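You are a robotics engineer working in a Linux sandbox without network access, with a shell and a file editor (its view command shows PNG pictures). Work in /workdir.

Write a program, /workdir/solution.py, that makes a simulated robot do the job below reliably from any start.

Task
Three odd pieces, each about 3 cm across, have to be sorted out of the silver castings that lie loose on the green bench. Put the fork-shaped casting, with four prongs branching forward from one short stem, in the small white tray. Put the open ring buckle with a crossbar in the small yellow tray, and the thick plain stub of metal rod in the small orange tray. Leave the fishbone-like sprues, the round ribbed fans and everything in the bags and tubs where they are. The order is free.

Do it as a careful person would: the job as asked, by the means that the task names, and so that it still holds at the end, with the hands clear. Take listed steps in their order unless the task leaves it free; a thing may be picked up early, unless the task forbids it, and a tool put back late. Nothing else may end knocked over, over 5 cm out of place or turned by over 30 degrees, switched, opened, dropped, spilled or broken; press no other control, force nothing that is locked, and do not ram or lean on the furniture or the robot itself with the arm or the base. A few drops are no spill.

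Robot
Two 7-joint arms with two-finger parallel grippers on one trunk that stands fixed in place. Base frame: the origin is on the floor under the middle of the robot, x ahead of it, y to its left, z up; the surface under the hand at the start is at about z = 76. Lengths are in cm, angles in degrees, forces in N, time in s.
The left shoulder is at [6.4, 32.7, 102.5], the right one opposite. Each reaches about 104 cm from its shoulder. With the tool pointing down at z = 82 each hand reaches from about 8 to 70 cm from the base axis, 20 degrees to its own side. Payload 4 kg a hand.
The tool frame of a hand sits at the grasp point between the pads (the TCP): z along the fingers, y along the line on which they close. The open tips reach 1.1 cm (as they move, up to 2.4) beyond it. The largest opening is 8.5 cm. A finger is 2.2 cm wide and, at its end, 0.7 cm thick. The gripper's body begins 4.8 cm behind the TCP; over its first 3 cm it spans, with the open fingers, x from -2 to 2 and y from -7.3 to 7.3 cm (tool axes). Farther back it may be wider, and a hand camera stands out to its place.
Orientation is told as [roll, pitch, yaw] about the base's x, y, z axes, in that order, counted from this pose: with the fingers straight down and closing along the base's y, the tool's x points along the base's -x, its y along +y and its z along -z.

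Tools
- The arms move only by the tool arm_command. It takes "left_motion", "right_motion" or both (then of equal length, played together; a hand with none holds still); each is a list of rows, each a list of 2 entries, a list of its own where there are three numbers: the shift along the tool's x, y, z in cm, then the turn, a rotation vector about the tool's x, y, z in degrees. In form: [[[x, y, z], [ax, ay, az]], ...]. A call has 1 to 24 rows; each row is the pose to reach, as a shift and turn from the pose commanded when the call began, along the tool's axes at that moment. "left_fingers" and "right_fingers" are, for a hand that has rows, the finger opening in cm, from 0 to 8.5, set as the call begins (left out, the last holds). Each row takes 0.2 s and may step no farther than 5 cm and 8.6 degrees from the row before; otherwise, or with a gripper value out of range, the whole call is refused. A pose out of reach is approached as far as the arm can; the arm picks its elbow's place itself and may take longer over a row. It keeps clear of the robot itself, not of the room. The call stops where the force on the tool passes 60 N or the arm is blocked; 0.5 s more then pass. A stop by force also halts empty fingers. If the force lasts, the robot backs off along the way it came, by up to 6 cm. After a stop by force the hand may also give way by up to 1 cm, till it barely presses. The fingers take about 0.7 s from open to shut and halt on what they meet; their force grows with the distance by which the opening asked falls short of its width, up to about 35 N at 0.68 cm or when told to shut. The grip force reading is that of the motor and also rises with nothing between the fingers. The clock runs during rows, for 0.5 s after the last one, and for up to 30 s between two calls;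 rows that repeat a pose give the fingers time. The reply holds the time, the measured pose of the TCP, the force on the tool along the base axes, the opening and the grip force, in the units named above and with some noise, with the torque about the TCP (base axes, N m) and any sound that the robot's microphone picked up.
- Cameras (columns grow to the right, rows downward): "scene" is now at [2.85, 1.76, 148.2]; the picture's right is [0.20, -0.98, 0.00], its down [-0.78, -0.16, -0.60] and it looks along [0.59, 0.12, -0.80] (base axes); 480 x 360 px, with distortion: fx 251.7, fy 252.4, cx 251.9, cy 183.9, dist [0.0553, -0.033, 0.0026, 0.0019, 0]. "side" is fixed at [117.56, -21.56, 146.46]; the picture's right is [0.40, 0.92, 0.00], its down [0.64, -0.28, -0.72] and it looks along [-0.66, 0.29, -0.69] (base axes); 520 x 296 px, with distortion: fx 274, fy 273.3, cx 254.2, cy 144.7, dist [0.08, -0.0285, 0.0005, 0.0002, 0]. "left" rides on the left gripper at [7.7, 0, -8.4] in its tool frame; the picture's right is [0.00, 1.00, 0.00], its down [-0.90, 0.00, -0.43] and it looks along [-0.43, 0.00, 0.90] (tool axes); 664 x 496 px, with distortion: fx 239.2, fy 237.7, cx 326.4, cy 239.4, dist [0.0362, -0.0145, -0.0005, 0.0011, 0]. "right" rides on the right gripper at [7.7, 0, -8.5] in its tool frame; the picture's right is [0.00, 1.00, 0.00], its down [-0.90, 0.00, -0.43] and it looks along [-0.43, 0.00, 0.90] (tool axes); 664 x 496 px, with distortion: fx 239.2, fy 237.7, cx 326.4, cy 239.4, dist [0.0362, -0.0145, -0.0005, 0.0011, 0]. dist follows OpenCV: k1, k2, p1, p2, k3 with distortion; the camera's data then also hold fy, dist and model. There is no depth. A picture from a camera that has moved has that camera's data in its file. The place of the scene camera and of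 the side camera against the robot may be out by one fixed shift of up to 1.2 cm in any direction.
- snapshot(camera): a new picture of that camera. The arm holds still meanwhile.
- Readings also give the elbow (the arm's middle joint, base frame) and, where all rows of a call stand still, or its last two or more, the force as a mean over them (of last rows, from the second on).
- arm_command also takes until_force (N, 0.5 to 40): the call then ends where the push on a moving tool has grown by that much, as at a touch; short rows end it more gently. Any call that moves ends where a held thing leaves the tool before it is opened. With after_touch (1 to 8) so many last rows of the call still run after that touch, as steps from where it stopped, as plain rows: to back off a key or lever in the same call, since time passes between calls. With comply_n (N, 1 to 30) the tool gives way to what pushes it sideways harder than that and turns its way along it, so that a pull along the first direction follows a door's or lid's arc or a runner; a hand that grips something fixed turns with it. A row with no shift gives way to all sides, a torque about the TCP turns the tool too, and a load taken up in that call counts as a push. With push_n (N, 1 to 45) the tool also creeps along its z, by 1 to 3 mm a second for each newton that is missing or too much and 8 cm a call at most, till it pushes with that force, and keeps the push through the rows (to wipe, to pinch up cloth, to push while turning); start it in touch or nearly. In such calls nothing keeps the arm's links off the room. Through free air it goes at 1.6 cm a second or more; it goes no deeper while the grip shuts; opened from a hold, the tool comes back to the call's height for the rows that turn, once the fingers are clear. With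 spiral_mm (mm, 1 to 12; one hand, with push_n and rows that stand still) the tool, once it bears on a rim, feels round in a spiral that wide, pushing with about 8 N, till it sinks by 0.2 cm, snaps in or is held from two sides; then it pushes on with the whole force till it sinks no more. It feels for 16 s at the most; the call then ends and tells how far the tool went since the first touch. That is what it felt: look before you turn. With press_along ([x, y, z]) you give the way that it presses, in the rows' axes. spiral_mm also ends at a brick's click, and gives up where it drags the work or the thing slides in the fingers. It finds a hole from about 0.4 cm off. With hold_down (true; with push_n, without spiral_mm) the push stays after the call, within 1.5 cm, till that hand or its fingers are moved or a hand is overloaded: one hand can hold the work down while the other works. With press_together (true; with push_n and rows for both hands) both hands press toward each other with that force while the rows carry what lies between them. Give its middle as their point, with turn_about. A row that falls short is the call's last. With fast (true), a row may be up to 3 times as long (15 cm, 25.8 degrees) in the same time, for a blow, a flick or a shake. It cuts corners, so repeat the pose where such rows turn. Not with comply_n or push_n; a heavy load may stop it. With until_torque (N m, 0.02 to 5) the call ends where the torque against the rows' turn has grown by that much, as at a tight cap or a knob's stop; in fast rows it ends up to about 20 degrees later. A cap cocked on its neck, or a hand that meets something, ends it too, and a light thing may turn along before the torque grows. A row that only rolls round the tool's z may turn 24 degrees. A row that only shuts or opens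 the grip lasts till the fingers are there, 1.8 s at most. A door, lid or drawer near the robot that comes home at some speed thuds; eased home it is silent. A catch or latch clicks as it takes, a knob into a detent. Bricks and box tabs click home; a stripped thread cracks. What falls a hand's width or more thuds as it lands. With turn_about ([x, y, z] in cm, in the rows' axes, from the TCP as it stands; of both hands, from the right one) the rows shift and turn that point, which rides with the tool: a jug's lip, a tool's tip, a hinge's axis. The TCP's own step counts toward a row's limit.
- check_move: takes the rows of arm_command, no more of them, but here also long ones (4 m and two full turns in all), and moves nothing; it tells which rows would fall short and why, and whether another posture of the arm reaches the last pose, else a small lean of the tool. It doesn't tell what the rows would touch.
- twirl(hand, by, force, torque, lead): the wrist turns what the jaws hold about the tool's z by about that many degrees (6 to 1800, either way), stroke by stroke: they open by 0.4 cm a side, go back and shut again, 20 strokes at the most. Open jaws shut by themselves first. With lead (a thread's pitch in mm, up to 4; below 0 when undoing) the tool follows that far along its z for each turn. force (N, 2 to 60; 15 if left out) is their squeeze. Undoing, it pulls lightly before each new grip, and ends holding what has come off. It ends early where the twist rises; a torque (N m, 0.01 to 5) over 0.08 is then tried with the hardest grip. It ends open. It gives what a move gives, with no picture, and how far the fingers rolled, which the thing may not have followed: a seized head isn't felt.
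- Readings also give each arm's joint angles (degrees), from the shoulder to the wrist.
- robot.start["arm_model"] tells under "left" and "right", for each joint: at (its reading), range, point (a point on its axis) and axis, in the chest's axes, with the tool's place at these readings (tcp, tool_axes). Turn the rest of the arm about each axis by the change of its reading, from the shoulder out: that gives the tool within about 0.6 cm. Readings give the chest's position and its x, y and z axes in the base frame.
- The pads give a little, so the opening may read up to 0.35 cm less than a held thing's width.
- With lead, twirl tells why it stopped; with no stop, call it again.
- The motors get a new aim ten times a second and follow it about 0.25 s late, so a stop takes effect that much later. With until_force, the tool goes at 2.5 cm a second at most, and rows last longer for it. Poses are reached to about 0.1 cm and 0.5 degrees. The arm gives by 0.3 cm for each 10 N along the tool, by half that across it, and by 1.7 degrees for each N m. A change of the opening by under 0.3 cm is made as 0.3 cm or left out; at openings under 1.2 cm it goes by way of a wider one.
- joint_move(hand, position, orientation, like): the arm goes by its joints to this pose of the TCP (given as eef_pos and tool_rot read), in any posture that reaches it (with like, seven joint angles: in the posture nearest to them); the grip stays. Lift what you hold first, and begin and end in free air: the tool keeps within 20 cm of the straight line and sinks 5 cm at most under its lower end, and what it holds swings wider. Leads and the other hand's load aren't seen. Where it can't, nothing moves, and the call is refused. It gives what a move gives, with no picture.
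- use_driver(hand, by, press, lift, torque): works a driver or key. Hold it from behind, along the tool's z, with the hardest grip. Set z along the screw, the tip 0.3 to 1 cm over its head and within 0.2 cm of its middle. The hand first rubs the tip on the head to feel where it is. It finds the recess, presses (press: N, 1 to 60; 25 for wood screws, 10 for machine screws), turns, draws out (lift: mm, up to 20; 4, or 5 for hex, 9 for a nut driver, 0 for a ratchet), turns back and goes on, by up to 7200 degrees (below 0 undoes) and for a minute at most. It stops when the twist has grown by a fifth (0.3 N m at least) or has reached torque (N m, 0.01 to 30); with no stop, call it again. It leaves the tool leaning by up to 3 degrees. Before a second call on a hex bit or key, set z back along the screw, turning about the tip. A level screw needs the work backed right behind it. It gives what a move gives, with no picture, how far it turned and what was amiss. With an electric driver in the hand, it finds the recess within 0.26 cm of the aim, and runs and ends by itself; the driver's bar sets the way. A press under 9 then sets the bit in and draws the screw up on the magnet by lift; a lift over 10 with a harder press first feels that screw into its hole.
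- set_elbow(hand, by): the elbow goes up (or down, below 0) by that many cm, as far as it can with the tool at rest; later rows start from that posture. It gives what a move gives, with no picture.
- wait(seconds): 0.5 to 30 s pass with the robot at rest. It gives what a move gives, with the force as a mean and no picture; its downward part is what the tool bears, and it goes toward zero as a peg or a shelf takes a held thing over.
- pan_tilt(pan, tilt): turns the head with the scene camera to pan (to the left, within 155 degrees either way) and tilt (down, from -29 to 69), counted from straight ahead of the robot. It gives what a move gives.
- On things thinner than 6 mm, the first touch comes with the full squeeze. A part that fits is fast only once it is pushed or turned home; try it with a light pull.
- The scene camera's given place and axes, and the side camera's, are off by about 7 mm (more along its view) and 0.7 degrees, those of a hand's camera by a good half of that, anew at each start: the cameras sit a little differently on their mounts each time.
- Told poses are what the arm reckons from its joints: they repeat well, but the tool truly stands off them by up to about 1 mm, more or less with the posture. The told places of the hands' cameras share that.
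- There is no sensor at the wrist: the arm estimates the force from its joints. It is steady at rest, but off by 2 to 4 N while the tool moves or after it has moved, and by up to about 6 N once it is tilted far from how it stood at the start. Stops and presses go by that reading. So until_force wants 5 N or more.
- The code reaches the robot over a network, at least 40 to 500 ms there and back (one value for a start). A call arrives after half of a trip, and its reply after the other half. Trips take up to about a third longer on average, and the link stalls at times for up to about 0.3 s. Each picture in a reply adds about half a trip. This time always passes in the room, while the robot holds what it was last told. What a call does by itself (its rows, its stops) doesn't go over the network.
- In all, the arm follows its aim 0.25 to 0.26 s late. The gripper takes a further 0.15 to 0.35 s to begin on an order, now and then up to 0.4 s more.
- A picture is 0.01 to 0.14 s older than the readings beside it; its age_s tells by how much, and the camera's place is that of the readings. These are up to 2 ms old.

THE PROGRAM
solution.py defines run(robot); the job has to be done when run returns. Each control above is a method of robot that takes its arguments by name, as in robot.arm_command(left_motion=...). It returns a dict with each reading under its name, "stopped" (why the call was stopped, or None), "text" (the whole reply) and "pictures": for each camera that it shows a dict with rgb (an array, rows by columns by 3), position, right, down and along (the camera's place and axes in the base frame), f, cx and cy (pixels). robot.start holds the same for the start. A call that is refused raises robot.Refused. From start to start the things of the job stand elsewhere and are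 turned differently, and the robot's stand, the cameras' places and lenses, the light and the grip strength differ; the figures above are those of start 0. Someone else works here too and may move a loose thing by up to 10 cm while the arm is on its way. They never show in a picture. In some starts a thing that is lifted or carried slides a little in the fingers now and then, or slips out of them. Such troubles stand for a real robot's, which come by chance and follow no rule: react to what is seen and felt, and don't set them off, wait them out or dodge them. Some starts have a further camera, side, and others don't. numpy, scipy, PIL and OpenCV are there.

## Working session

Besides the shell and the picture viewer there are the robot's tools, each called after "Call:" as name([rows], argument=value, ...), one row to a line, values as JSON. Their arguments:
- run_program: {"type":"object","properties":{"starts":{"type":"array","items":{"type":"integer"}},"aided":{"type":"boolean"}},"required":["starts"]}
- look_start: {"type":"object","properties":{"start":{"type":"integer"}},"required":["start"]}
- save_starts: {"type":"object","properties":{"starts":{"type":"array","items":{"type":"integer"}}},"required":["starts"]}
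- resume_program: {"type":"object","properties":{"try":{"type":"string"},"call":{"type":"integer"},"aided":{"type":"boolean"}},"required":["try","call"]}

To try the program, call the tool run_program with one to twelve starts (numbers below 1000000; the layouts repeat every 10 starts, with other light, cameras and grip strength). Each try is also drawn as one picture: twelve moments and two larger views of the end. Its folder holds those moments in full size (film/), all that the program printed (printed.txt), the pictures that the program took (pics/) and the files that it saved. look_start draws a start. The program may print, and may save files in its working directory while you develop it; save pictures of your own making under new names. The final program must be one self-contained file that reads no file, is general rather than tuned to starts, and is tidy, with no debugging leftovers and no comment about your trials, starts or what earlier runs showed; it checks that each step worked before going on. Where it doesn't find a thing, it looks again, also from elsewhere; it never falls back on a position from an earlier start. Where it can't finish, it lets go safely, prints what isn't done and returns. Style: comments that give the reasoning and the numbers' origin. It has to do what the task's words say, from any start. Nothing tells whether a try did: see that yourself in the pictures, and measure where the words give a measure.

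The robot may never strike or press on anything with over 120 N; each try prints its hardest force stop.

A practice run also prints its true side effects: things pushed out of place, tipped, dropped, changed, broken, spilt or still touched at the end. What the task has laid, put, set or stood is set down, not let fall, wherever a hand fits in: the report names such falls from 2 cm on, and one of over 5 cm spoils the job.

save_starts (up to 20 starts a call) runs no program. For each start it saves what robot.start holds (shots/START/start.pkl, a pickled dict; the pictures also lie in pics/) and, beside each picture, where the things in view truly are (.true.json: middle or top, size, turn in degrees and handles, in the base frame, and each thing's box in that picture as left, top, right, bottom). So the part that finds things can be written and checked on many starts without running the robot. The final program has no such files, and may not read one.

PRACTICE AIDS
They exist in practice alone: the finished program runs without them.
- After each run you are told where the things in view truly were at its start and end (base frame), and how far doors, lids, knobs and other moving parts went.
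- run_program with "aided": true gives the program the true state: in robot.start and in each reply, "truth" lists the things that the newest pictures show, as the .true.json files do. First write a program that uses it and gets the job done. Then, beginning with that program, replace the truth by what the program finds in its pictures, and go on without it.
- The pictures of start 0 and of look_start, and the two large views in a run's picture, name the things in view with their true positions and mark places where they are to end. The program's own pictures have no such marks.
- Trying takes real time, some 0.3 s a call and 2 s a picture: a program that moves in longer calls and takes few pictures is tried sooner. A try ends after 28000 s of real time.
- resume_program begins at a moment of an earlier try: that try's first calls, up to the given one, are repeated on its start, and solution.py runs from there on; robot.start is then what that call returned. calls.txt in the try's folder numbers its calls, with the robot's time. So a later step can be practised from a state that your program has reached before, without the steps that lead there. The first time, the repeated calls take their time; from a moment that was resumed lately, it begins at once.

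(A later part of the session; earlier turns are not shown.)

```bash
cd /workdir && cat src/c_find.py
```

```text
# ---------------------------------------------------------------- the trays

TRAY_HALF, RIM, TRAY_FLOOR = np.array([6.5, 4.5]), 3.2, 0.2     # measured on the trays


def outside_box(points, place, half):
    """Level distance outside a rectangle at a place (x, y, yaw); negative inside."""
    excess = np.abs(turned(points[..., :2] - place[:2], -place[2])) - half
    return np.maximum(excess[..., 0], excess[..., 1])


def outside_tray(points, tray):
    return outside_box(points, tray, TRAY_HALF)


def tray_likeness(view, colour):
    """How much each pixel looks like a white tray, or else like a yellow or orange one.
    Red may be saturated in the picture, so the tint is taken from green and blue."""
    red, green, blue = view.tone.transpose(2, 0, 1)
    if colour == "white":       # without the bags' blue tint; its red is 1.1, or 0.4 in the hand's shadow
        return np.clip((red - 0.1) / 0.7, 0, 1) * np.clip(3 - np.abs(blue - green) / 0.05, 0, 1)
    return (green - blue > 0.25) & (red > 0.3)


def find_tray(views, colour, centre, half, taken=()):
    """The tray (x, y, yaw) whose outline best fits its colour at the height of the rim, or None."""
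    grid = plane(centre, np.add(half, 8), 0.25, BENCH + RIM)
    seen = np.array([view.sample(view.clear, grid) > 0.99 for view in views])
    likeness = np.array([view.sample(tray_likeness(view, colour), grid) for view in views])
    votes = ((likeness - 0.5) * seen).sum(axis=0) / np.maximum(seen.sum(axis=0), 1)
    for other in taken:
        votes[outside_tray(grid, other) < 0.3] = -0.5

    def weights(points, tray):
        edge = outside_tray(points, tray)
        inside, lip, band = edge < 0, (edge < 0) & (edge > -0.8), (edge > 0) & (edge < 1.0)
        return (inside / inside.sum() + lip / lip.sum()) / 2 - band / band.sum()

    around, yaws = plane((0, 0), 10, 0.25, 0), np.arange(0, 180, 3)
    scores = [cv2.filter2D(votes.astype(np.float32), -1, weights(around, np.array([0, 0, yaw])),
                           borderType=cv2.BORDER_CONSTANT)[32:-32, 32:-32] for yaw in yaws]
    k, i, j = np.unravel_index(np.argmax(scores), np.shape(scores))
    tray = np.r_[grid[i + 32, j + 32, :2], yaws[k]]
    # Trays reach 0.7 of what their visible part could; bags, gloves and tubs stay under 0.45.
    possible = (np.abs(weights(grid, tray)) * seen.any(axis=0)).sum() / 2
    return tray if scores[k][i, j] > max(0.55 * possible, 0.38) else None


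def find_trays(views):
    """The trays that the views show, by colour.  Of the two warm ones the redder is orange."""
    def redness(tray):
        grid = plane(tray, 3, 0.5, BENCH + RIM)
        return np.median(np.concatenate([v.sample(v.tone, grid)[v.sample(v.clear, grid) > 0.99] @ [1, -1, 0] for v in views]))

    trays = {}
    white = find_tray(views, "white", AREA_MIDDLE, AREA_HALF)
    if white is not None:
        trays["white"] = white
    first = find_tray(views, "warm", AREA_MIDDLE, AREA_HALF)
    second = None if first is None else find_tray(views, "warm", AREA_MIDDLE, AREA_HALF, [first])
    if second is not None:
        trays["yellow"], trays["orange"] = sorted([first, second], key=redness)
    return trays


# ---------------------------------------------------------------- the pieces

@dataclass(frozen=True)
class Grip:
    """A way to pinch a piece, in the piece's own axes (x is its long axis)."""
    turn: float         # direction in which the fingers close
    width: float        # that the fingers read when they hold it
    span: float         # that the open fingers have to clear
    along: float        # where on the long axis the pads meet it
    cost: float         # how unwilling we are to use it with upright fingers
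    per_pitch: float    # and the more so for each degree of pitch


@dataclass(frozen=True)
class Kind:
    """One of the wanted pieces."""
    name: str
    tray: str
    size: tuple         # length and width
    top: float          # height of what is seen of it
    least: float        # correlation with its drawing that clutter seldom reaches
    squeeze: float      # by how much less than its width the fingers are asked to close
    strokes: tuple      # its drawing from above: lines as (points, width)
    grips: tuple

    @property
    def half(self):
        return np.array(self.size) / 2


def mirrored(*strokes):
    return strokes + tuple((tuple((x, -y) for x, y in points), width) for points, width in strokes)


# The sizes are measured in close pictures and between the fingers.
STUB = Kind("rod stub", "orange", (3.0, 0.9), 0.65, 0.85, 0.7,
            tuple((((-1.4, y), (1.4, y)), 0.12) for y in np.linspace(-0.34, 0.34, 10)),
            (Grip(90, 0.9, 0.9, 0, 0, 0.03), Grip(0, 3.0, 3.0, 0, 1.0, 0.06),
             Grip(65, 0.9, 2.0, 0, 1.0, 0.05), Grip(115, 0.9, 2.0, 0, 1.0, 0.05)))    # the pads turn it square
RING = Kind("ring buckle", "yellow", (2.4, 2.1), 0.2, 0.65, 0.3,
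            ((tuple((1.09 * np.cos(a), 0.95 * np.sin(a)) for a in np.linspace(0, 2 * np.pi, 25)), 0.22),
             (((-1.1, 0), (0, 0.13), (1.1, 0)), 0.14)),
            (Grip(0, 2.35, 2.4, 0, 0, 0.1), Grip(90, 1.72, 2.0, 0, 1.0, 0.1)))
FORK = Kind("fork", "white", (2.6, 1.9), 0.2, 0.68, 0.3,
            ((((1.25, 0), (0.3, 0)), 0.22),) + mirrored(
                (((0.35, 0), (0.2, 0.35), (-0.1, 0.58), (-0.63, 0.76)), 0.12), (((-0.63, 0.76),) * 2, 0.34),
                (((0.3, 0), (-0.2, 0.19), (-1.05, 0.27)), 0.12), (((-1.05, 0.27),) * 2, 0.34)),
            (Grip(0, 2.5, 2.6, 0.05, 0, 0.1), Grip(90, 1.8, 1.9, -0.6, 1.0, 0.3)))
KINDS = (STUB, RING, FORK)
MARGIN = 1.8            # half the side of a pattern: the piece with some bare ground


@functools.lru_cache(None)
def pattern(kind, yaw, step):
    """A piece as it shows in a top view with pixels of that step."""
    half, fine = round(MARGIN / step), 5
    image = np.zeros(((2 * half + 1) * fine,) * 2, np.uint8)
    for points, width in kind.strokes:
        pixels = (turned(points, yaw)[:, ::-1] / step + half + 0.5) * fine - 0.5
        cv2.polylines(image, [np.round(pixels * 16).astype(np.int32)], False, 255, round(width / step * fine), shift=4)
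    small = cv2.resize(image.astype(np.float32), (2 * half + 1,) * 2, interpolation=cv2.INTER_AREA)
    return cv2.GaussianBlur(small, (0, 0), 0.06 / step)


def peaks(view, image, kind, centre, half, step, yaws, count):
    """The places (score, x, y, yaw) where the image, seen from above, is most like the piece."""
    grid = plane(centre, np.add(half, MARGIN), step, BENCH + kind.top)
    top, clear = view.sample(image, grid), view.sample(view.clear, grid) > 0.99
    if clear.sum() * step ** 2 < 4:
        return []
    top[~clear] = np.percentile(top[clear], 30)
    scores = np.array([cv2.matchTemplate(top, pattern(kind, yaw % 360, step), cv2.TM_CCOEFF_NORMED) for yaw in yaws])
    border = round(MARGIN / step)
    places, best, found = grid[border:-border, border:-border, :2], scores.max(axis=0), []
    best[~clear[border:-border, border:-border]] = 0
    for _ in range(count):
        i, j = np.unravel_index(best.argmax(), best.shape)
        found.append((best[i, j], *places[i, j], yaws[scores[:, i, j].argmax()]))
        best[np.abs(places - places[i, j]).max(axis=-1) < 2] = 0
    return found


def matches(view, image, kind, centre, half):
    """Search coarsely, then finely.  Gives the score, the place (x, y, yaw), how many times as
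    bright as the ground round it the metal is, and the share of that ground that is bare bench."""
    for coarse, x, y, yaw in peaks(view, image, kind, centre, half, 0.15, range(0, 360, 15), 4):
        if coarse > 0.45:
            for score, x, y, yaw in peaks(view, image, kind, (x, y), 0.24, 0.04, range(yaw - 12, yaw + 13, 2), 1):
                grid, drawn = plane((x, y), MARGIN, 0.04, BENCH + kind.top), pattern(kind, yaw % 360, 0.04)
                clear, top = view.sample(view.clear, grid) > 0.99, view.sample(image, grid)
                metal, ground = clear & (drawn > 170), clear & (drawn < 0.1)
                if metal.sum() > 0.6 * (drawn > 170).sum() and ground.any():
                    yield (score, np.array([x, y, yaw]), top[metal].mean() / (top[ground].mean() + 1e-3),
                           view.sample(view.bare, grid)[ground].mean())


def sightings(view, kind, centre, half, trays):
    """Where the view shows the piece lying by itself, as rows of (score, x, y, yaw)."""
    # The weakest channel is high on silver and low on green, yellow and orange.
    silver = view.rgb.min(axis=2)
    for score, place, contrast, bare in matches(view, silver, kind, centre, half):
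        # A streak has too little contrast; what lies in a bag or a tub has no bench round it.
        alone = bare > 0.3 or any(outside_tray(place, tray) < -0.8 for tray in trays.values())
        if score > kind.least and contrast > 1.35 and alone:
            yield score, *place
    # Against white, silver is the darker, and its highlights cost it about 0.2 of its score.
    if kind.tray == "white" and "white" in trays:
        for score, place, contrast, _ in matches(view, -1.0 * silver, kind, trays["white"], TRAY_HALF[0]):
            sought = (np.abs(place[:2] - centre[:2]) < half).all() and outside_tray(place, trays["white"]) < -1.2
            if score + 0.2 > kind.least and contrast < 0.92 and sought:
                yield score + 0.2, *place


def locate(views, kind, centre, half, trays):
    """The piece's place (x, y, yaw), or None.  Of several views two at least have to agree,
    which a likeness at another height than the bench's does not survive."""
    rows = np.array([row for view in views for row in sightings(view, kind, centre, half, trays)]).reshape(-1, 4)
    agree = (distance.cdist(rows[:, 1:3], rows[:, 1:3]) < 0.7) & (np.abs(wrapped(rows[:, 3:] - rows[:, 3], 180)) < 20)
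    support = agree @ (rows[:, 0] - kind.least) * (agree.sum(axis=1) >= min(2, len(views)))
    if not support.any():
        return None
    group = rows[agree[support.argmax()]]
    return np.r_[np.median(group[:, 1:3], axis=0), group[group[:, 0].argmax(), 3]]
```

```bash
cd /workdir && cat src/d_plan.py
```

```text
# ---------------------------------------------------------------- free space

class Room:
    """The space over the bench, without the trays and the pieces, which may move.

    There is no depth, but a point is surely free where a camera sees bare bench behind it.
    What is left over holds every obstacle, and the more besides the higher up it is."""

    STEP, HEIGHT = 0.5, 15.0        # the tallest bag stands about 14 cm high

    def __init__(self, views, trays, pieces):
        grid = plane(AREA_MIDDLE, AREA_HALF, self.STEP, BENCH)
        heights = np.arange(self.STEP / 2, self.HEIGHT, self.STEP)
        self.corner = grid[0, 0] + [0, 0, heights[0]]
        free = np.any([self.seen_through(view, grid, heights, trays, pieces) for view in views], axis=0)
        share = free[..., 0].mean(axis=1)
        edge = np.flatnonzero(share[:share.argmax()] < 0.1).max(initial=0) + 2
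        for tray in trays.values():
            free |= (outside_tray(grid, tray) < 0.5)[..., None] & (heights < RIM + 1)
        # Between the bench's edge and the robot there is free air, but no footing.
        free[:edge] = False
        self.footing = ndimage.distance_transform_edt(free[..., 0]) * self.STEP
        free[:edge] = True
        # Nothing floats, and a bag's side overhangs by about 45 degrees at the most.
        for k in range(1, len(heights)):
            free[..., k] |= ndimage.minimum_filter(free[..., k - 1], 3)
        inside, outside = ndimage.distance_transform_edt(~free), ndimage.distance_transform_edt(free)
        self.distance = np.where(free, outside - 0.5, 0.5 - inside) * self.STEP

    @staticmethod
    def seen_through(view, grid, heights, trays, pieces):
        """The cells that one view shows to be free."""
        ground = plane(AREA_MIDDLE, (60, 70), 0.25, BENCH)
        foot, above = view.position[:2], view.position[2] - BENCH

        def at_height(z):
            return foot + (ground[..., :2] - foot) * (above - z) / above

        def disc(width):
            return cv2.getStructuringElement(cv2.MORPH_ELLIPSE, (round(width / 0.5) * 2 + 1,) * 2)

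        bare = (view.sample(view.bare, ground) > 0.5).astype(np.uint8)
        for kind, place in pieces.items():
            bare[outside_box(at_height(kind.top / 2), place, kind.half) < 0.4] = 1
        # The gaps between heaped castings are no room for a finger, but they show that
        # nothing tall stands there.
        low = cv2.morphologyEx(bare, cv2.MORPH_OPEN, disc(1.5))
        high = cv2.morphologyEx(bare, cv2.MORPH_CLOSE, disc(4.0))
        for tray in trays.values():
            high[outside_tray(at_height(RIM), tray) < 0.5] = 1
        high &= view.sample(view.clear, ground) > 0.99
        layers = []
        for z in heights:
            hits = foot + (grid[..., :2] - foot) * above / (above - z)
            cells = ((hits - ground[0, 0, :2]) / 0.25).astype(np.float32)
            layers.append(cv2.remap(low if z < RIM else high, cells[..., 1], cells[..., 0], cv2.INTER_NEAREST))
        return np.stack(layers, -1) > 0

    def lookup(self, table, points):
        cells = np.moveaxis((points - self.corner) / self.STEP, -1, 0)[:table.ndim]
        return ndimage.map_coordinates(table, cells, order=1, mode="nearest")

    def clearance(self, points):
        """Distance from each point to the nearest obstacle; negative inside."""
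        return self.lookup(self.distance, points) + np.maximum(points[..., 2] - BENCH - self.HEIGHT, 0)

    def bare_round(self, points):
        """How far the bench beneath each point is bare."""
        return self.lookup(self.footing, points)


# ---------------------------------------------------------------- planning

PLAY = 0.8          # the open fingers clear a piece by half of this on each side
PRESS = 0.25        # a 2 mm wire is caught only if the fingertips bear on the bench
STAND_OFF = 4.7     # takes the fingertips from the bench to 1 cm over the trays' rims
CARRY = RIM + 0.7   # height of a carried piece: a slip is then only a short fall
TRAVEL = 97.0       # TCP height at which the hand clears the tall bag by 5 cm
SWING = 135         # the heading that the wrist allows, either way from the arm's direction


@functools.lru_cache(None)
def hand_points(opening, finest=0.6):
    """Points all over the hand, closest together on the pads."""
    spacings = np.maximum([0.6] * 2 + [1.1] * 4 + [2.0] * 4, finest)
    return np.concatenate([box_points(*box, spacing) for box, spacing in zip(gripper_boxes(opening), spacings)])


def bearing(hand, poses):
    """The direction from the shoulder to the hand."""
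    offset = poses[..., :2] - SHOULDER[hand][:2]
    return np.degrees(np.arctan2(offset[..., 1], offset[..., 0]))


def overreach(hand, poses):
    """By how much the wrist would be too far from the shoulder."""
    wrist = poses[..., :3] - WRIST * tool_axes(poses)[..., 2]
    return np.linalg.norm(wrist - SHOULDER[hand], axis=-1) - REACH


def feasible(hand, poses):
    return (overreach(hand, poses) <= 0) & (np.abs(poses[..., 3] - bearing(hand, poses)) <= SWING)


def raised(pose, by):
    return pose + np.array([0, 0, by, 0, 0])


def backed(poses, by):
    """Poses drawn back along the fingers, till they have risen by so much."""
    fingers = tool_axes(poses)[..., 2]
    return poses + (by * fingers / fingers[..., 2:]) @ np.eye(3, 5)


def overhead(hand, pose):
    """The pose backed to the travel height at least, and drawn in as far as the arm's length asks."""
    pose = backed(pose, max(TRAVEL - pose[2], 0))
    while overreach(hand, pose) > 0:
        pose[:2] -= turned((0.5, 0), bearing(hand, pose))
    return pose


def lowest(poses, points):
    """The height over the bench of the lowest of some points that ride with the tool."""
    return in_base(poses, points)[..., 2].min(axis=-1) - BENCH


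def tip_edge(opening):
    return np.array([[-PAD, 0, fingertip(opening)], [PAD, 0, fingertip(opening)]])


def cheapest_way(costs, first, last):
    """The cells from first to last in a lattice over x, y, heading and pitch."""
    moves = np.array([(1, 0, 0, 0), (0, 1, 0, 0), (1, 1, 0, 0), (1, -1, 0, 0), (0, 0, 1, 0), (0, 0, 0, 1)])
    fenced = np.pad(costs, 1, constant_values=1e6)
    flat, jumps = fenced.ravel(), moves @ fenced.strides // fenced.itemsize
    lengths = np.linalg.norm(moves * (1, 1, 2, 2), axis=1)      # a step of turn takes the longer
    graph = sparse.diags([length * (flat[:-jump] + flat[jump:]) for length, jump in zip(lengths, jumps)], jumps)
    node, end = (np.ravel_multi_index(cell + 1, fenced.shape) for cell in (first, last))
    onward, nodes = csgraph.dijkstra(graph, directed=False, indices=end, return_predecessors=True)[1], [node]
    while nodes[-1] != end:
        nodes.append(onward[nodes[-1]])
    return tuple(index - 1 for index in np.unravel_index(nodes, fenced.shape))


@dataclass
class Grasp:
    """One hand's way to take a piece from a place."""
    hand: str
    kind: Kind
    grip: Grip
    shift: float            # of the piece from the pads' middle toward one of their edges
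    place: np.ndarray
    pose: np.ndarray
    slide: float = 0.0      # the fingers come down so far ahead of the pose, and slide in level

    @property
    def opening(self):
        return self.grip.span + PLAY

    @property
    def entry(self):
        return self.pose + np.r_[turned((self.slide, 0), self.pose[3]), 0, 0, 0]

    @property
    def corners(self):
        """The corners of the held piece, in the tool frame."""
        x, y = self.kind.half
        corners = np.array(list(itertools.product((-x, x), (-y, y), (0, self.kind.top))))
        corners[:, :2] = turned(corners[:, :2], self.place[2]) + self.place[:2]
        corners[:, 2] += BENCH + lowest(self.pose, tip_edge(self.grip.width))
        return (corners - self.pose[:3]) @ tool_axes(self.pose)

    def repeats(self, other):
        """Both are meant for the same piece at the same place."""
        return self.kind is other.kind and np.linalg.norm(self.place[:2] - other.place[:2]) < 1.5

    def piece_at(self, poses):
        return in_base(poses, self.corners).mean(axis=-2)

    def at_height(self, poses, height):
        """The poses, moved up or down till the piece or a fingertip is at that height."""
        poses = np.array(poses)
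        poses[..., 2] += height - lowest(poses, np.r_[self.corners, tip_edge(self.grip.width)])
        return poses

    def holding_at(self, places, headings, pitches, height):
        """The poses that hold the piece at that height, for each place, heading and pitch."""
        turns = self.at_height([[(0.0, 0, 0, heading, pitch) for pitch in pitches] for heading in headings], height)
        turns[..., :2] -= self.piece_at(turns)[..., :2]
        return turns + (places @ np.eye(2, 5))[..., None, None, :]


class Planner:
    """Chooses grasps, set-down poses and the ways between them from what is known of the bench.
    All wishes are weighed as costs; 1 is about as bad as 10 degrees of pitch on a thin piece."""

    def __init__(self, views, trays, pieces):
        self.trays, self.pieces = trays, pieces
        self.room = Room(views, trays, pieces)

    def tray_at(self, place):
        """The colour of the tray that a place lies in, or None."""
        return next((colour for colour, tray in self.trays.items() if outside_tray(place, tray) < 0), None)

    def gap(self, kind, points, inside):
        """How far each set of points is from the other pieces and the trays' walls.  Inside
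        names the tray that the hand works in, if any; its walls slope in by 0.8 cm."""
        height = points[..., 2] - BENCH
        gaps = [np.maximum(-0.8 - outside_tray(points, tray) if colour == inside else outside_tray(points, tray), height - RIM)
                for colour, tray in self.trays.items()]
        gaps += [np.maximum(outside_box(points, place, other.half), height - other.top - 0.3)
                 for other, place in self.pieces.items() if other is not kind]
        return np.min(gaps, axis=(0, -1))

    def crowding(self, kind, poses, opening, inside):
        """For each pose, the cost of the hand's nearness to other things than the piece.
        The Room is an upper bound, and high up a loose one, so there it counts for less."""
        points = in_base(poses, hand_points(round(opening, 1)))
        hull = self.room.clearance(points)
        low = np.where(points[..., 2] < BENCH + RIM, hull, np.inf).min(axis=-1)
        return (np.interp(self.gap(kind, points, inside), (-3, 0.8), (22, 0))
                + np.interp(low, (-3, 0.7), (20, 0)) + np.interp(hull.min(axis=-1), (-4, -0.3, 1.5), (17, 1.4, 0)))

    def grasp(self, hand, kind, grip, heading, pitch, shift):
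        """The grasp with that grip and pitch whose heading lies nearest to the one given."""
        place = self.pieces[kind]
        pose = np.r_[0, 0, 0, heading + wrapped(place[2] + grip.turn + 90 - heading, 180), pitch]
        # Pitched pads reach down to the piece only near their lower corner, the nearer the
        # thinner the piece is.
        from_corner = min(PAD, 0.15 + 0.25 * kind.top / np.tan(np.radians(max(abs(pitch), 1))))
        contact = tool_axes(pose) @ [np.sign(pitch) * (from_corner - PAD) + shift, 0, fingertip(grip.width)]
        pose[:2] = place[:2] + turned((grip.along, 0), place[2]) - contact[:2]
        pose[2] = (TRAY_FLOOR if self.tray_at(place) else 0) - PRESS - lowest(pose, tip_edge(grip.span + PLAY))
        return Grasp(hand, kind, grip, shift, place, pose)

    def with_entry(self, grasp):
        """Beside a tray the fingers would land on its rim.  They then come down clear of it and
        slide in, which at the worst nudges the tray.  Gives the added cost and the grasp."""
        options = [replace(grasp, slide=slide) for slide in np.arange(-5, 5.1, 0.5)]
        entries = np.array([option.entry for option in options])
        points = in_base(entries, np.r_[hand_points(round(grasp.opening, 1)), grasp.corners])
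        gaps = self.gap(grasp.kind, points, self.tray_at(grasp.place))
        costs = np.interp(gaps, (-0.4, 0.1, 0.5), (40, 1, 0)) + [0.3 * bool(o.slide) + 0.5 * abs(o.slide) for o in options]
        costs += np.interp(self.room.bare_round(in_base(entries, tip_edge(0))).min(axis=-1), (0, 1.5), (2, 0))
        return costs.min(), options[costs.argmin()]

    def grasps(self, hand, kind):
        """For each grip and each of its two headings, the best (cost, grasp)."""
        variants = [(pitch, 0) for pitch in range(-24, 41, 2)] + [(0, shift) for shift in (-0.7, -0.35, 0.35, 0.7)]
        for grip, side in itertools.product(kind.grips, (-90, 90)):
            heading = bearing(hand, self.pieces[kind]) + side
            options = [self.grasp(hand, kind, grip, heading, *variant) for variant in variants]
            options = [option for option in options if feasible(hand, option.pose)]
            if options:
                poses = np.array([option.pose for option in options])
                descent = np.array([backed(poses, by) for by in (0, STAND_OFF, 10)])
                costs = self.crowding(kind, descent, grip.span + PLAY, self.tray_at(self.pieces[kind])).max(axis=0)
                costs += [grip.cost + grip.per_pitch * abs(o.pose[4]) + 2 * o.shift ** 2 for o in options]
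                further, grasp = self.with_entry(options[costs.argmin()])
                yield costs.min() + further, grasp

    def set_down(self, grasp):
        """The best (cost, pose) to set the held piece on its tray's floor; the cost is infinite
        where the hand cannot reach the tray."""
        tray = self.trays[grasp.kind.tray]
        spots = np.array(list(itertools.product((-3, -1.5, 0, 1.5, 3), (-1, 0, 1))))
        poses = grasp.holding_at(tray[:2] + turned(spots, tray[2]), grasp.pose[3] + np.arange(-180, 181, 12),
                                 np.arange(-12, 45, 2), TRAY_FLOOR)
        # The piece lies flat as long as the pitch stays as it was, and safest in the middle.
        costs = np.abs(poses - grasp.pose)[..., 3:] @ [0.004, 0.05] + 0.25 * np.linalg.norm(spots, axis=1)[:, None, None]
        costs[~feasible(grasp.hand, poses)] = np.inf
        # For each spot and heading, only the cheapest pitch is held against the surroundings.
        poses = np.take_along_axis(poses, costs.argmin(axis=2)[..., None, None], 2).reshape(-1, 5)
        costs = costs.min(axis=2).ravel()
        within = np.isfinite(costs)
        if within.any():
            costs[within] += self.crowding(grasp.kind, poses[within], grasp.grip.width + PLAY, grasp.kind.tray)
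        return costs.min(), poses[costs.argmin()]

    def carry(self, grasp, start, goal):
        """The poses of a level way, just over the trays' rims.  It keeps the piece over open
        bench, where it can be taken up again if it slips, and turns and leans the hand to pass
        what stands beside that."""
        ends = np.array([np.r_[grasp.piece_at(pose)[:2], pose[3:]] for pose in (start, goal)])
        step, margin = np.array([1, 1, 15, 10]), np.array([6, 6, 90, 20])
        corner = ends.min(axis=0) - margin
        xs, ys, headings, pitches = map(np.arange, corner, ends.max(axis=0) + margin + step / 2, step)
        places = np.stack(np.meshgrid(xs, ys, indexing="ij"), -1)
        poses = grasp.holding_at(places, headings, pitches, CARRY)
        hand = in_base(poses[0, 0], hand_points(grasp.grip.width, 2.9)) - [*places[0, 0], 0]
        offsets = (places @ np.eye(2, 3))[:, :, None, None]
        clear = np.stack([self.room.clearance(offsets + points).min(axis=-1) for points in hand], axis=2)
        room = self.room.bare_round(places @ np.eye(2, 3))
        for colour, tray in self.trays.items():
            edge = outside_tray(places, tray)
            room = np.where(edge < 0, -2 * edge if colour == grasp.kind.tray else 0, np.minimum(room, edge))
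        for other, place in self.pieces.items():
            if other is not grasp.kind:
                room = np.minimum(room, outside_box(places, place, other.half) + 1)
        # A fallen piece and a finger beside it take up 3.5 cm.
        costs = (np.interp(room, (1.5, 3.5, 6), (1.0, 0.13, 0.04))[..., None, None] + np.interp(clear, (-2, 0.3, 1.5), (6, 0.6, 0))
                 + 0.002 * np.abs(poses[..., 4] - grasp.pose[4]) + 10 * ~(feasible(grasp.hand, poses) & (poses[..., 4] < 46)))
        way = poses[cheapest_way(costs, *np.round((ends - corner) / step).astype(int))]
        way = ndimage.gaussian_filter1d(np.r_[[start], way[1:-1], [goal]], 1.2, axis=0, mode="nearest")
        return grasp.at_height(np.r_[way[3:-2:3], [goal]], CARRY)

    def choose(self, kinds, failed):
        """The grasp to try next, or None.  The easiest piece goes first, which makes room for
        the others; a grasp that has failed on a piece as it now lies is put off."""
        options = []
        for kind, hand in itertools.product(kinds, HANDS):
            for cost, grasp in self.grasps(hand, kind):
                cost += 3 * sum(grasp.repeats(old) and old.hand == hand and abs(old.pose[3] - grasp.pose[3]) < 20
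                                for old in failed)
                options.append((cost + self.set_down(grasp)[0], grasp))
        cost, grasp = min(options, key=lambda option: option[0], default=(np.inf, None))
        return grasp if np.isfinite(cost) else None
```

```bash
cd /workdir && cat src/e_job.py
```

```text
# ---------------------------------------------------------------- motion

TOUCH = 8           # N; twice the error of the force reading while the arm moves

# Where each arm waits, and joint angles for that place with the elbow up and the wrist
# near the middle of its range.
PARK = {"left": (34, 46, 106, -45, 0), "right": (34, -46, 106, 45, 0)}
POSTURE = (-25, 1, 0, 103, 0, 76, 70)

# Views from above the work area and from round it; at 25 degrees of pitch the camera
# looks straight down.  The turned ones show the calibration the mount's errors.
SURVEY = {"right": ((55, -2, 100, 90, 0), (44, 2, 97, 0, 25), (66, -12, 97, 0, 25), (82, -2, 97, 10, 38),
                    (78, -32, 98, 45, 30)),
          "left": ((52, 5, 102, -90, 0), (42, 20, 99, 0, 25), (46, 44, 102, -60, 25), (76, 48, 97, -45, 38),
                   (68, 10, 97, 0, 25))}


class Setback(Exception):
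    """A step has not worked.  The job goes on from a new look."""


class Arm:
    """One arm with its hand and camera."""

    def __init__(self, robot, hand):
        self.robot, self.hand, self.readings = robot, hand, robot.start
        self.asked = OPEN
        self.calibration = None

    @property
    def pose(self):
        position, axes = tool_frame(self.readings, self.hand)
        ahead = bearing(self.hand, position)
        heading = np.degrees(np.arctan2(axes[1, 0], axes[0, 0]))
        return np.r_[position, ahead + wrapped(heading - ahead), np.degrees(np.arcsin(axes[2, 0]))]

    @property
    def width(self):
        return self.readings[self.hand + "_grip_width"]

    @property
    def holds(self):
        """Something keeps the fingers from closing as far as they were asked to."""
        return self.readings[self.hand + "_grasp_force"] > 4 and self.width > self.asked + 0.05

    def command(self, rows, **options):
        try:
            self.readings = self.robot.arm_command(**{self.hand + "_motion": rows}, **options)
        except self.robot.Refused as refusal:
            raise Setback(str(refusal)) from None

    def follow(self, way, stride=4.0, guarded=False, tolerance=0.7):
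        """Go through the poses, by at most a stride for each row.  A guarded move ends at a touch."""
        poses = [self.pose]
        for goal in np.array(way, float):
            change = goal - poses[-1]
            steps = int(max(np.linalg.norm(change[:3]) / stride, np.linalg.norm(change[3:]) / 7.5)) + 1
            poses += list(np.linspace(poses[-1], goal, steps + 1)[1:])
        for first in range(1, len(poses), 24):
            part = np.array(poses[first:first + 24])
            position, axes = tool_frame(self.readings, self.hand)
            turns = Rotation.from_matrix(axes.T @ tool_axes(part)).as_rotvec(degrees=True)
            rows = np.stack([(part[:, :3] - position) @ axes, turns], axis=1).tolist()
            self.command(rows, **({"until_force": TOUCH} if guarded else {}))
            miss = self.pose - part[-1]
            if np.linalg.norm(miss[:3]) > tolerance or np.linalg.norm(miss[3:]) > 4:
                raise Setback(self.readings["stopped"] or f"the {self.hand} hand fell short of its pose")

    def grip(self, opening):
        """Set the fingers, and wait till they are there or bear on something: they may start late."""
        self.asked = float(opening)
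        still = [[[0, 0, 0], [0, 0, 0]]]
        self.command(still, **{self.hand + "_fingers": self.asked})
        for _ in range(3):
            before = self.width
            if abs(before - opening) < 0.08:
                break
            self.command(still * 2)
            if abs(self.width - before) < 0.05:
                break

    def withdraw(self):
        """Draw the fingers straight out of whatever they are among, and on to the travel height."""
        pose = self.pose
        if pose[2] < TRAVEL - 1:
            clear = backed(pose, max(STAND_OFF - lowest(pose, tip_edge(self.width)), 0))
            self.follow([clear, overhead(self.hand, pose)], stride=3.0, tolerance=3.0)

    def park(self):
        if np.abs(self.pose - PARK[self.hand]).max() > 1:
            self.withdraw()
            self.follow([PARK[self.hand]], tolerance=3.0)

    def unwind(self):
        """To the waiting place by the joints, for a posture that leaves the wrist its whole swing."""
        pose = np.array(PARK[self.hand], float)
        angles = Rotation.from_matrix(tool_axes(pose) @ TOOL_AT_ZERO).as_euler("xyz", degrees=True)
        try:
            self.readings = self.robot.joint_move(hand=self.hand, position=pose[:3].tolist(),
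                                                  orientation=angles.tolist(), like=list(POSTURE))
        except self.robot.Refused:
            self.park()

    def look(self):
        view = View(self.hand, self.robot.snapshot(camera=self.hand)["pictures"][self.hand], self.readings)
        if self.calibration:
            view.adopt(*self.calibration)
        return view


# ---------------------------------------------------------------- the job

class Job:
    """Survey, sort what is not yet in its tray, and survey again to see that it is."""

    # Each survey looks from other places: one to begin, one to check, the rest for surprises.
    SURVEY_SHIFTS = ((0, 0), (0, 0), (-3, 4), (3, -4), (-4, -3))
    TRIES = 10          # between two surveys

    def __init__(self, robot):
        self.robot = robot
        self.arms = {hand: Arm(robot, hand) for hand in HANDS}
        self.planner = None
        self.failed = []

    def use(self, hand):
        """The arm of that side, with the other one out of its way."""
        for arm in self.arms.values():
            if arm.hand != hand:
                arm.park()
        return self.arms[hand]

    def is_sorted(self, kind):
        place = self.planner and self.planner.pieces.get(kind)
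        return place is not None and self.planner.tray_at(place) == kind.tray

    def pending(self):
        """The pieces that are known, have a known tray and are not in it."""
        return [kind for kind in self.planner.pieces if kind.tray in self.planner.trays and not self.is_sorted(kind)]

    def find_piece(self, views, kind, centre, half, trays):
        """The piece's place, or None.  One that has been sorted is looked for in its tray first."""
        if self.is_sorted(kind) and kind.tray in trays:
            place = locate(views, kind, trays[kind.tray], TRAY_HALF[0], trays)
            if place is not None:
                return place
        return locate(views, kind, centre, half, trays)

    def survey(self, shift):
        """Photograph the bench with both hands, and find everything anew."""
        first = self.planner is None
        views = [View(hand, self.robot.start["pictures"][hand], self.robot.start) for hand in HANDS if first]
        for arm in self.arms.values():
            if not first:
                arm.park()
            arm.unwind()
        for hand, poses in SURVEY.items():
            arm = self.use(hand)
            if arm.asked != OPEN:
                arm.grip(OPEN)
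            for pose in poses:
                arm.follow([overhead(hand, np.add(pose, (*shift, 0.0, 0, 0)))], tolerance=3.0)
                views.append(arm.look())
        if first:
            for hand, error in calibrate(views).items():
                own = [view for view in views if view.hand == hand]
                self.arms[hand].calibration = error, bench_colour(own)
                for view in own:
                    view.adopt(*self.arms[hand].calibration)
        trays = find_trays(views)
        places = {kind: self.find_piece(views, kind, AREA_MIDDLE, AREA_HALF, trays) for kind in KINDS}
        self.planner = Planner(views, trays, {kind: place for kind, place in places.items() if place is not None})

    def find_tray_again(self, views, colour):
        """Update a tray's place from new views; it may have been moved by 10 cm."""
        trays = self.planner.trays
        tray = find_tray(views, colour, trays[colour], 11, [trays[other] for other in trays if other != colour])
        if tray is not None:
            trays[colour] = tray
        return tray is not None

    def look_round(self, arm, kind, spot):
        """Look down on a spot from two sides, for a piece that is not where it was thought to be."""
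        arm.withdraw()
        ahead, views = bearing(arm.hand, spot), []
        for side in (-6, 6):
            arm.follow([overhead(arm.hand, np.r_[spot[:2] + turned((-7, side), ahead), TRAVEL, ahead, 25])], tolerance=3.0)
            views.append(arm.look())
        for colour in self.planner.trays:
            self.find_tray_again(views, colour)
        for other in KINDS:
            place = self.find_piece(views, other, spot, 20, self.planner.trays)
            if place is not None:
                self.planner.pieces[other] = place
            elif other is kind:
                self.planner.pieces.pop(kind, None)

    def pick(self, arm, grasp):
        """Take the piece, after a last look from close by.  Returns the grasp as it was made."""
        kind, planner = grasp.kind, self.planner
        stand_off = backed(grasp.pose, STAND_OFF)
        arm.follow([overhead(arm.hand, stand_off)], tolerance=1.5)
        arm.grip(4.5)                           # wide enough for the camera to see the whole piece
        gap = planner.room.clearance(in_base(stand_off, hand_points(4.5))).min()
        arm.follow([stand_off], stride=3.0, guarded=gap < 0.5)
        place = locate([arm.look()], kind, grasp.place, 1.5, planner.trays)
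        if place is None and any(grasp.repeats(old) for old in self.failed):
            place = grasp.place                 # seen there anew since; from here something hides it
        if place is None or abs(wrapped(place[2] - grasp.place[2], 180)) > 15:
            raise Setback("it does not lie as it did")
        planner.pieces[kind] = place
        _, grasp = planner.with_entry(planner.grasp(arm.hand, kind, grasp.grip, *grasp.pose[3:], grasp.shift))
        arm.grip(grasp.opening)
        entry = raised(grasp.entry, 0.8)
        arm.follow([backed(entry, RIM), entry, raised(grasp.pose, 0.8)], stride=1.0, guarded=True)
        arm.follow([grasp.pose], stride=0.3, guarded=True)
        arm.grip(grasp.grip.width - kind.squeeze)
        if not arm.holds:
            raise Setback("the fingers closed on nothing")
        return grasp

    def deliver(self, arm, grasp):
        """Carry the held piece to its tray and set it down."""
        planner, colour = self.planner, grasp.kind.tray
        entry = raised(grasp.entry, 0.8)
        arm.follow([raised(grasp.pose, 0.8), entry, grasp.at_height(backed(entry, RIM), CARRY)], stride=1.0)
        for _ in range(3):
            if not arm.holds:
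                raise Setback("it slipped out of the fingers")
            expected = planner.trays[colour]
            cost, goal = planner.set_down(grasp)
            if not np.isfinite(cost):
                raise Setback(f"the {colour} tray is out of this hand's reach")
            arm.follow(planner.carry(grasp, arm.pose, goal), stride=3.0)
            if not self.find_tray_again([arm.look()], colour):
                raise Setback(f"the {colour} tray is not where it was")
            shift = planner.trays[colour] - expected
            if arm.holds and np.linalg.norm(shift[:2]) < 1.0 and abs(wrapped(shift[2], 180)) < 10:
                # A piece that has slid in the fingers meets the floor early.
                arm.follow([raised(goal, 0.8), goal], stride=0.5, guarded=True, tolerance=1.5)
                arm.grip(grasp.grip.width + PLAY)
                arm.follow([raised(goal, STAND_OFF)], stride=1.5)
                place = locate([arm.look()], grasp.kind, grasp.piece_at(goal), 4, planner.trays)
                if place is None or planner.tray_at(place) != colour:
                    raise Setback("it is not to be seen in its tray")
                planner.pieces[grasp.kind] = place
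                return
        raise Setback(f"the {colour} tray does not keep its place")

    def let_go(self, arm, grasp):
        """Free the fingers.  A piece that they still hold is first put back where it lay."""
        if arm.holds:
            with contextlib.suppress(Setback):
                arm.follow([grasp.at_height(arm.pose, CARRY)], stride=1.0)
                arm.follow(self.planner.carry(grasp, arm.pose, grasp.entry), stride=3.0)
            with contextlib.suppress(Setback):
                arm.follow([grasp.at_height(arm.pose, 0)], stride=0.5, guarded=True)
        arm.grip(max(grasp.opening, arm.width))

    def attempt(self, grasp):
        arm = self.use(grasp.hand)
        try:
            grasp = self.pick(arm, grasp)
            self.deliver(arm, grasp)
            print(f"{grasp.kind.name}: set down in the {grasp.kind.tray} tray")
        except Setback as setback:
            print(f"{grasp.kind.name}: {setback}")
            self.failed.append(grasp)
            self.let_go(arm, grasp)
            self.look_round(arm, grasp.kind, arm.pose)
        arm.withdraw()

    def work(self):
        for shift in self.SURVEY_SHIFTS:
            try:
                self.survey(shift)
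                if all(map(self.is_sorted, KINDS)) or shift == self.SURVEY_SHIFTS[-1]:
                    return
                for _ in range(self.TRIES):
                    grasp = self.planner.choose(self.pending(), self.failed)
                    if grasp is None:
                        break
                    self.attempt(grasp)
            except Setback as setback:
                print(f"interrupted: {setback}")


def run(robot):
    job = Job(robot)
    job.work()
    for arm in job.arms.values():
        with contextlib.suppress(Setback):
            arm.park()
    for kind in KINDS:
        print(f"{kind.name}: {'is' if job.is_sorted(kind) else 'NOT DONE, is not seen'} in the {kind.tray} tray")
```

```bash
cd /workdir && ls runs | tail -30; cat runs/012_start51/printed.txt; cat runs/012_start55/printed.txt; cat pic.py show.py drop.py dev.py logwrap.py cache.py
```

```text
006_start27
006_start28
006_start29
007_start28
007_start3
008_start1
008_start14
009_start30
009_start33
009_start37
009_start38
010_start31
010_start32
010_start34
010_start35
010_start36
010_start39
010_start40
010_start43
010_start47
010_start48
011_start42
012_start50
012_start51
012_start52
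012_start53
012_start55
012_start56
012_start58
012_start59
  survey w[ 39.8  20.8 114. ] y[81.   6.2 90. ] o[79. -8.  0.] rod [73.7 13.3 94. ] ring[ 69.6   5.1 176. ] fork[ 69.8  -8.4 191. ]
  t60 ring buckle left turn 0 [ 69.6   5.1 176. ] [86.  0.] 0 0.0
ring buckle: DROPPED at [75.4  6.2 80.4] edge 1.1
  t124 rod stub left turn 90 [73.7 13.2 94. ] [-86.   8.] 0 0.0
rod stub: DROPPED at [73.1 -2.1 80.5] edge 1.7
  t164 fork right turn 90 [ 69.7  -8.6 193. ] [13.  0.] 0 0.0
fork: DROPPED at [47.5 17.8 80.6] edge 1.4
  t219 rod stub left turn 65 [ 72.9  -2.1 154. ] [-51.  10.] 0 -0.5
rod stub: it does not lie as it did
  t242 ring buckle left turn 0 [75.7  6.  96. ] [6. 8.] 0 -1.5
ring buckle: it does not lie as it did
  t258 rod stub right turn 90 [ 67.    4.7 154. ] [-26.   2.] 0 0.0
rod stub: set down in the orange tray
  t301 ring buckle right turn 0 [75.6  5.9 99. ] [ 9. 18.] 0 -2.0
ring buckle: set down in the yellow tray
  survey w[ 39.5  20.8 114. ] y[81.5  6.2 90. ] o[79.  -7.8  0. ] rod [79.  -8.3 -2. ] ring[81.2  6.4 98. ]
  survey w[ 39.8  20.8 114. ] y[81.5  6.2 90. ] o[79.2 -8.   0. ] rod [79.2 -8.2 -2. ] ring[81.3  6.2 99. ]
  survey w[ 39.8  20.8 114. ] y[81.5  6.2 90. ] o[79. -8.  0.] rod [79.1 -8.2 -2. ] ring[81.2  6.4 98. ]
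  survey w[ 39.8  21.  114. ] y[81.5  6.2 90. ] o[79.  -7.8  0. ] rod [78.9 -8.2 -2. ] ring[81.3  6.5 99. ]
rod stub: is in the orange tray
ring buckle: is in the yellow tray
fork: NOT DONE, is not seen in the white tray
real 902 in calls 752 calls 235
  survey w[42.  13.2 78. ] y[77.5 -2.8 63. ] o[ 78.8 -18.    0. ] rod [67.1 -4.  88. ] ring[ 69.8 -12.2 270. ] fork[67.5  4.8 -6. ]
  t40 ring buckle right turn 0 [ 69.8 -12.2 270. ] [0. 8.] 0 0.0
ring buckle: DROPPED at [71.3 -8.  80. ] edge 1.0
  t100 rod stub right turn 90 [67.1 -3.9 88. ] [-92.  12.] 0 0.0
rod stub: DROPPED at [ 71.9 -14.7  80.2] edge 0.3
  t133 fork left turn 0 [67.5  4.8 -6. ] [-96.  -4.] 0 0.0
fork: stopped in row 4 (left hand): the held thing left the tool; the commanded pose is no
  t166 ring buckle right turn 0 [ 69.7  -9.2 197. ] [-73.   0.] -0.7 0.0
ring buckle: set down in the yellow tray
  survey w[42. 13. 78.] y[77.5 -2.5 63. ] o[ 78.8 -18.    0. ] ring[77.3 -2.7 84. ] fork[ 63.3   5.3 349. ]
  t246 fork left turn 0 [ 63.3   5.3 349. ] [-101.   -8.] 0 0.0
fork: the left hand fell short of its pose
  survey w[42.  13.2 78. ] y[77.5 -2.5 63. ] o[ 78.8 -18.    0. ] ring[77.3 -2.6 84. ] fork[ 63.3   5.4 349. ]
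  t313 fork right turn 0 [ 63.3   5.4 349. ] [-101.  -18.] 0 0.0
fork: set down in the white tray
  survey w[42.  13.2 78. ] y[77.5 -2.8 63. ] o[ 78.8 -18.    0. ] ring[ 77.3  -2.5 264. ] fork[42.1 13.1 75. ]
  survey w[42. 13. 78.] y[77.5 -2.8 63. ] o[ 78.8 -18.    0. ] ring[77.3 -2.7 83. ] fork[42. 13. 73.]
rod stub: NOT DONE, is not seen in the orange tray
ring buckle: is in the yellow tray
fork: is in the white tray
real 1001 in calls 853 calls 223
import sys,pickle,numpy as np,cv2
f=sys.argv[1]; L=pickle.load(open(f+'/log.pkl','rb')); ims=[]
for i in map(int,sys.argv[2:]):
    n,kw,r,t=L[i]; im=r['pictures'][kw['camera']]['rgb'].astype(np.uint8)[:400,66:598].copy(); cv2.putText(im,str(i),(5,20),0,.7,(255,0,0),2); ims.append(im)
while len(ims)%3: ims.append(ims[0]*0)
cv2.imwrite('view/m.png',np.vstack([np.hstack(ims[i:i+3]) for i in range(0,len(ims),3)])[...,::-1])
import sys,pickle,numpy as np
from scipy.spatial.transform import Rotation as Rot
from data import NAMES
np.set_printoptions(suppress=True,precision=2,linewidth=200)
f=sys.argv[1]; t0=float(sys.argv[2]); t1=float(sys.argv[3]); L=pickle.load(open(f+'/log.pkl','rb')); T=0
for i,(n,kw,r,t) in enumerate(L):
    T=r.get('time_s',T)
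    if not t0<=T<=t1 or i==0: continue
    if n=='snapshot':
        print(i,'  snap',kw['camera'],[(NAMES[x['name']],x['centre'],x['yaw'],x.get('tilt')) for x in r.get('truth',[]) if x['name'] in NAMES and (len(sys.argv)<5 or NAMES[x['name']]==sys.argv[4])]); continue
    h=kw.get('hand') or ('left' if 'left_motion' in kw else 'right')
    R=Rot.from_euler('xyz',r[h+'_tool_rot'],degrees=True).as_matrix()@np.diag([-1,1,-1.])
    print(i,f't{T:.1f} ({t:.0f}s)',h[0],len(kw.get(h+'_motion',[])),'G' if 'until_force' in kw else '',kw.get(h+'_fingers',''),r[h+'_eef_pos'],f'h{np.degrees(np.arctan2(R[1,0],R[0,0])):.0f} p{np.degrees(np.arcsin(R[2,0])):.0f}','F',r[h+'_force'],'w',r[h+'_grip_width'],r[h+'_grasp_force'],(r['stopped'] or '')[11:60])


# ---- development only: let each piece fall once at an awkward place ----
_deliver, _dropped = Job.deliver, set()
def _d(self, arm, grasp):
    if grasp.kind in _dropped:
        return _deliver(self, arm, grasp)
    _dropped.add(grasp.kind)
    rng = np.random.default_rng(int(abs(arm.pose).sum() * 1000))
    entry = raised(grasp.entry, 0.8)
    arm.follow([raised(grasp.pose, 0.8), entry, grasp.at_height(backed(entry, RIM), CARRY)], stride=1.0)
    way = np.r_[[arm.pose], self.planner.carry(grasp, arm.pose, self.planner.set_down(grasp)[1])]
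    fine = np.concatenate([np.linspace(a, b, 11)[1:] for a, b in zip(way, way[1:])])
    edge = outside_tray(grasp.piece_at(fine), self.planner.trays[grasp.kind.tray])
    limit = rng.uniform(0.3, 2.0) if grasp.kind is not FORK or rng.random() < 0.3 else rng.uniform(3, max(edge[0] - 4, 3.1))
    i = int(np.argmax(edge < limit))
    arm.follow(np.r_[way[1:i // 10 + 1], fine[i:i + 1]], stride=3.0)
    arm.grip(grasp.opening)
    raise Setback(f"DROPPED at {grasp.piece_at(fine[i]).round(1)} edge {edge[i]:.1f}")
Job.deliver = _d


# ---- development only ----
np.set_printoptions(suppress=True, precision=1, linewidth=200)
_attempt, _survey = Job.attempt, Job.survey
def _a(self, g):
    print(f"  t{max(a.readings['time_s'] for a in self.arms.values()):.0f}", g.kind.name, g.hand, 'turn', g.grip.turn, g.place, g.pose[3:], g.shift, g.slide)
    _attempt(self, g)
def _s(self, shift):
    _survey(self, shift)
    print('  survey', *[f'{k[0]}{v}' for k, v in self.planner.trays.items()], *[f'{k.name[:4]}{v}' for k, v in self.planner.pieces.items()])
Job.attempt, Job.survey = _a, _s
_print = print
def print(*a): _print(*[x[:90] if isinstance(x, str) else x for x in a])


# ---- development only: record every call ----
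_run = run
def run(robot):
    import pickle, time
    log = [('start', {}, robot.start, 0)]
    class Tap:
        start = robot.start
        Refused = robot.Refused
        def __getattr__(self, name):
            def call(**kw):
                t = time.time()
                r = getattr(robot, name)(**kw)
                log.append((name, kw, r, time.time() - t))
                return r
            return call
    t0 = time.time()
    try:
        _run(Tap())
    finally:
        print('real', round(time.time() - t0), 'in calls', round(sum(l[3] for l in log)), 'calls', len(log))
        pickle.dump(log, open('log.pkl', 'wb'))
"""first-survey views of all recorded runs, cached"""
import pickle,os,glob,sys
for f in('a_model','b_view','c_find','d_plan'): exec(open(f'/workdir/src/{f}.py').read())
from data import *
def all_views(f):
    """-> survey views, {call: view}, {call: truth so far}, start truth"""
    L=pickle.load(open(f+'/log.pkl','rb')); V={}; last=L[0][2]; TT={}; T=truth_of(L[0][2].get('truth',[]))
    S=[View(h,L[0][2]['pictures'][h],L[0][2]) for h in HANDS]
    for i,(n,kw,r,t) in enumerate(L[1:],1):
        if n=='snapshot':
            h=kw['camera']
            if h in HANDS: V[i]=View(h,r['pictures'][h],last); TT[i]=truth_of(r.get('truth',[]))
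        elif 'time_s' in r: last=r
    n=9 if '006' in f else 7 if '004' in f else 10
    S+=list(V.values())[:n]
    for i in list(V)[:n][::-1]:
        if '004' not in f: T={**TT[i],**T}
    if not os.path.exists(f+'/cal.pkl'): pickle.dump(calibrate(S),open(f+'/cal.pkl','wb'))
    for h,e in pickle.load(open(f+'/cal.pkl','rb')).items():
        c=bench_colour([v for v in S if v.hand==h])
        for v in S[:2]+list(V.values()):
            if v.hand==h: v.adopt(e,c)
    return S,V,TT,T
RUNS=[f for f in sorted(glob.glob('runs/*')) if os.path.exists(f+'/log.pkl') and (int(f[5:8]) in(6,7) or int(f[5:8])>=9)]
K={'stub':STUB,'ring':RING,'fork':FORK}
np.set_printoptions(suppress=True,linewidth=220,precision=2)
```

```bash
cd /workdir && python show.py runs/012_start51 190 225 fork; python show.py runs/012_start51 340 420 fork | grep snap
```

```text
69 t190.1 (2s) r 2   [70.3, -8.2, 78.43] h13 p0 F [-1.2, 1.3, 5.0] w 1.79 17.7 
70 t192.2 (4s) r 6   [70.27, -8.08, 82.14] h13 p0 F [-1.0, 0.1, -1.2] w 1.79 18.3 
71 t203.5 (16s) r 24   [67.79, 7.41, 82.63] h-89 p-20 F [0.9, -1.7, -1.0] w 1.79 17.6 
72 t207.4 (7s) r 15   [47.84, 16.42, 82.61] h-74 p-20 F [-0.3, 0.6, -1.8] w 1.79 16.8 
73 t208.9 (2s) r 1  2.7 [47.88, 16.43, 82.58] h-74 p-20 F [-0.3, 0.7, -1.7] w 2.7 0.1 
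74 t210.0 (1s) r 1  2.7 [47.88, 16.43, 82.58] h-74 p-20 F [-0.4, 0.7, -1.9] w 2.7 0.0 
75 t212.3 (3s) r 6   [49.28, 11.37, 97.03] h-74 p-20 F [-0.3, 0.5, 0.6] w 2.7 0.0 
76 t216.9 (5s) r 18   [47.83, 7.15, 97.03] h50 p25 F [0.0, -0.8, 0.5] w 2.7 0.0 
77   snap right [('fork', [47.4, 17.8, 76.2], 98.0, 0)]
78 t219.0 (2s) r 3   [38.91, 14.99, 96.98] h50 p25 F [1.6, -0.7, 0.3] w 2.7 0.0 
79   snap right [('fork', [47.4, 17.8, 76.2], 98.0, 0)]
141   snap right [('fork', [47.4, 17.8, 76.2], 98.0, 0)]
143   snap right [('fork', [47.4, 17.8, 76.2], 98.0, 0)]
145   snap right [('fork', [47.4, 17.8, 76.2], 98.0, 0)]
147   snap right [('fork', [47.4, 17.8, 76.2], 98.0, 0)]
149   snap right [('fork', [47.4, 17.8, 76.2], 98.0, 0)]
153   snap left [('fork', [47.4, 17.8, 76.2], 98.0, 0)]
155   snap left [('fork', [47.4, 17.8, 76.2], 98.0, 0)]
157   snap left [('fork', [47.4, 17.8, 76.2], 98.0, 0)]
159   snap left [('fork', [47.4, 17.8, 76.2], 98.0, 0)]
161   snap left [('fork', [47.4, 17.8, 76.2], 98.0, 0)]
```

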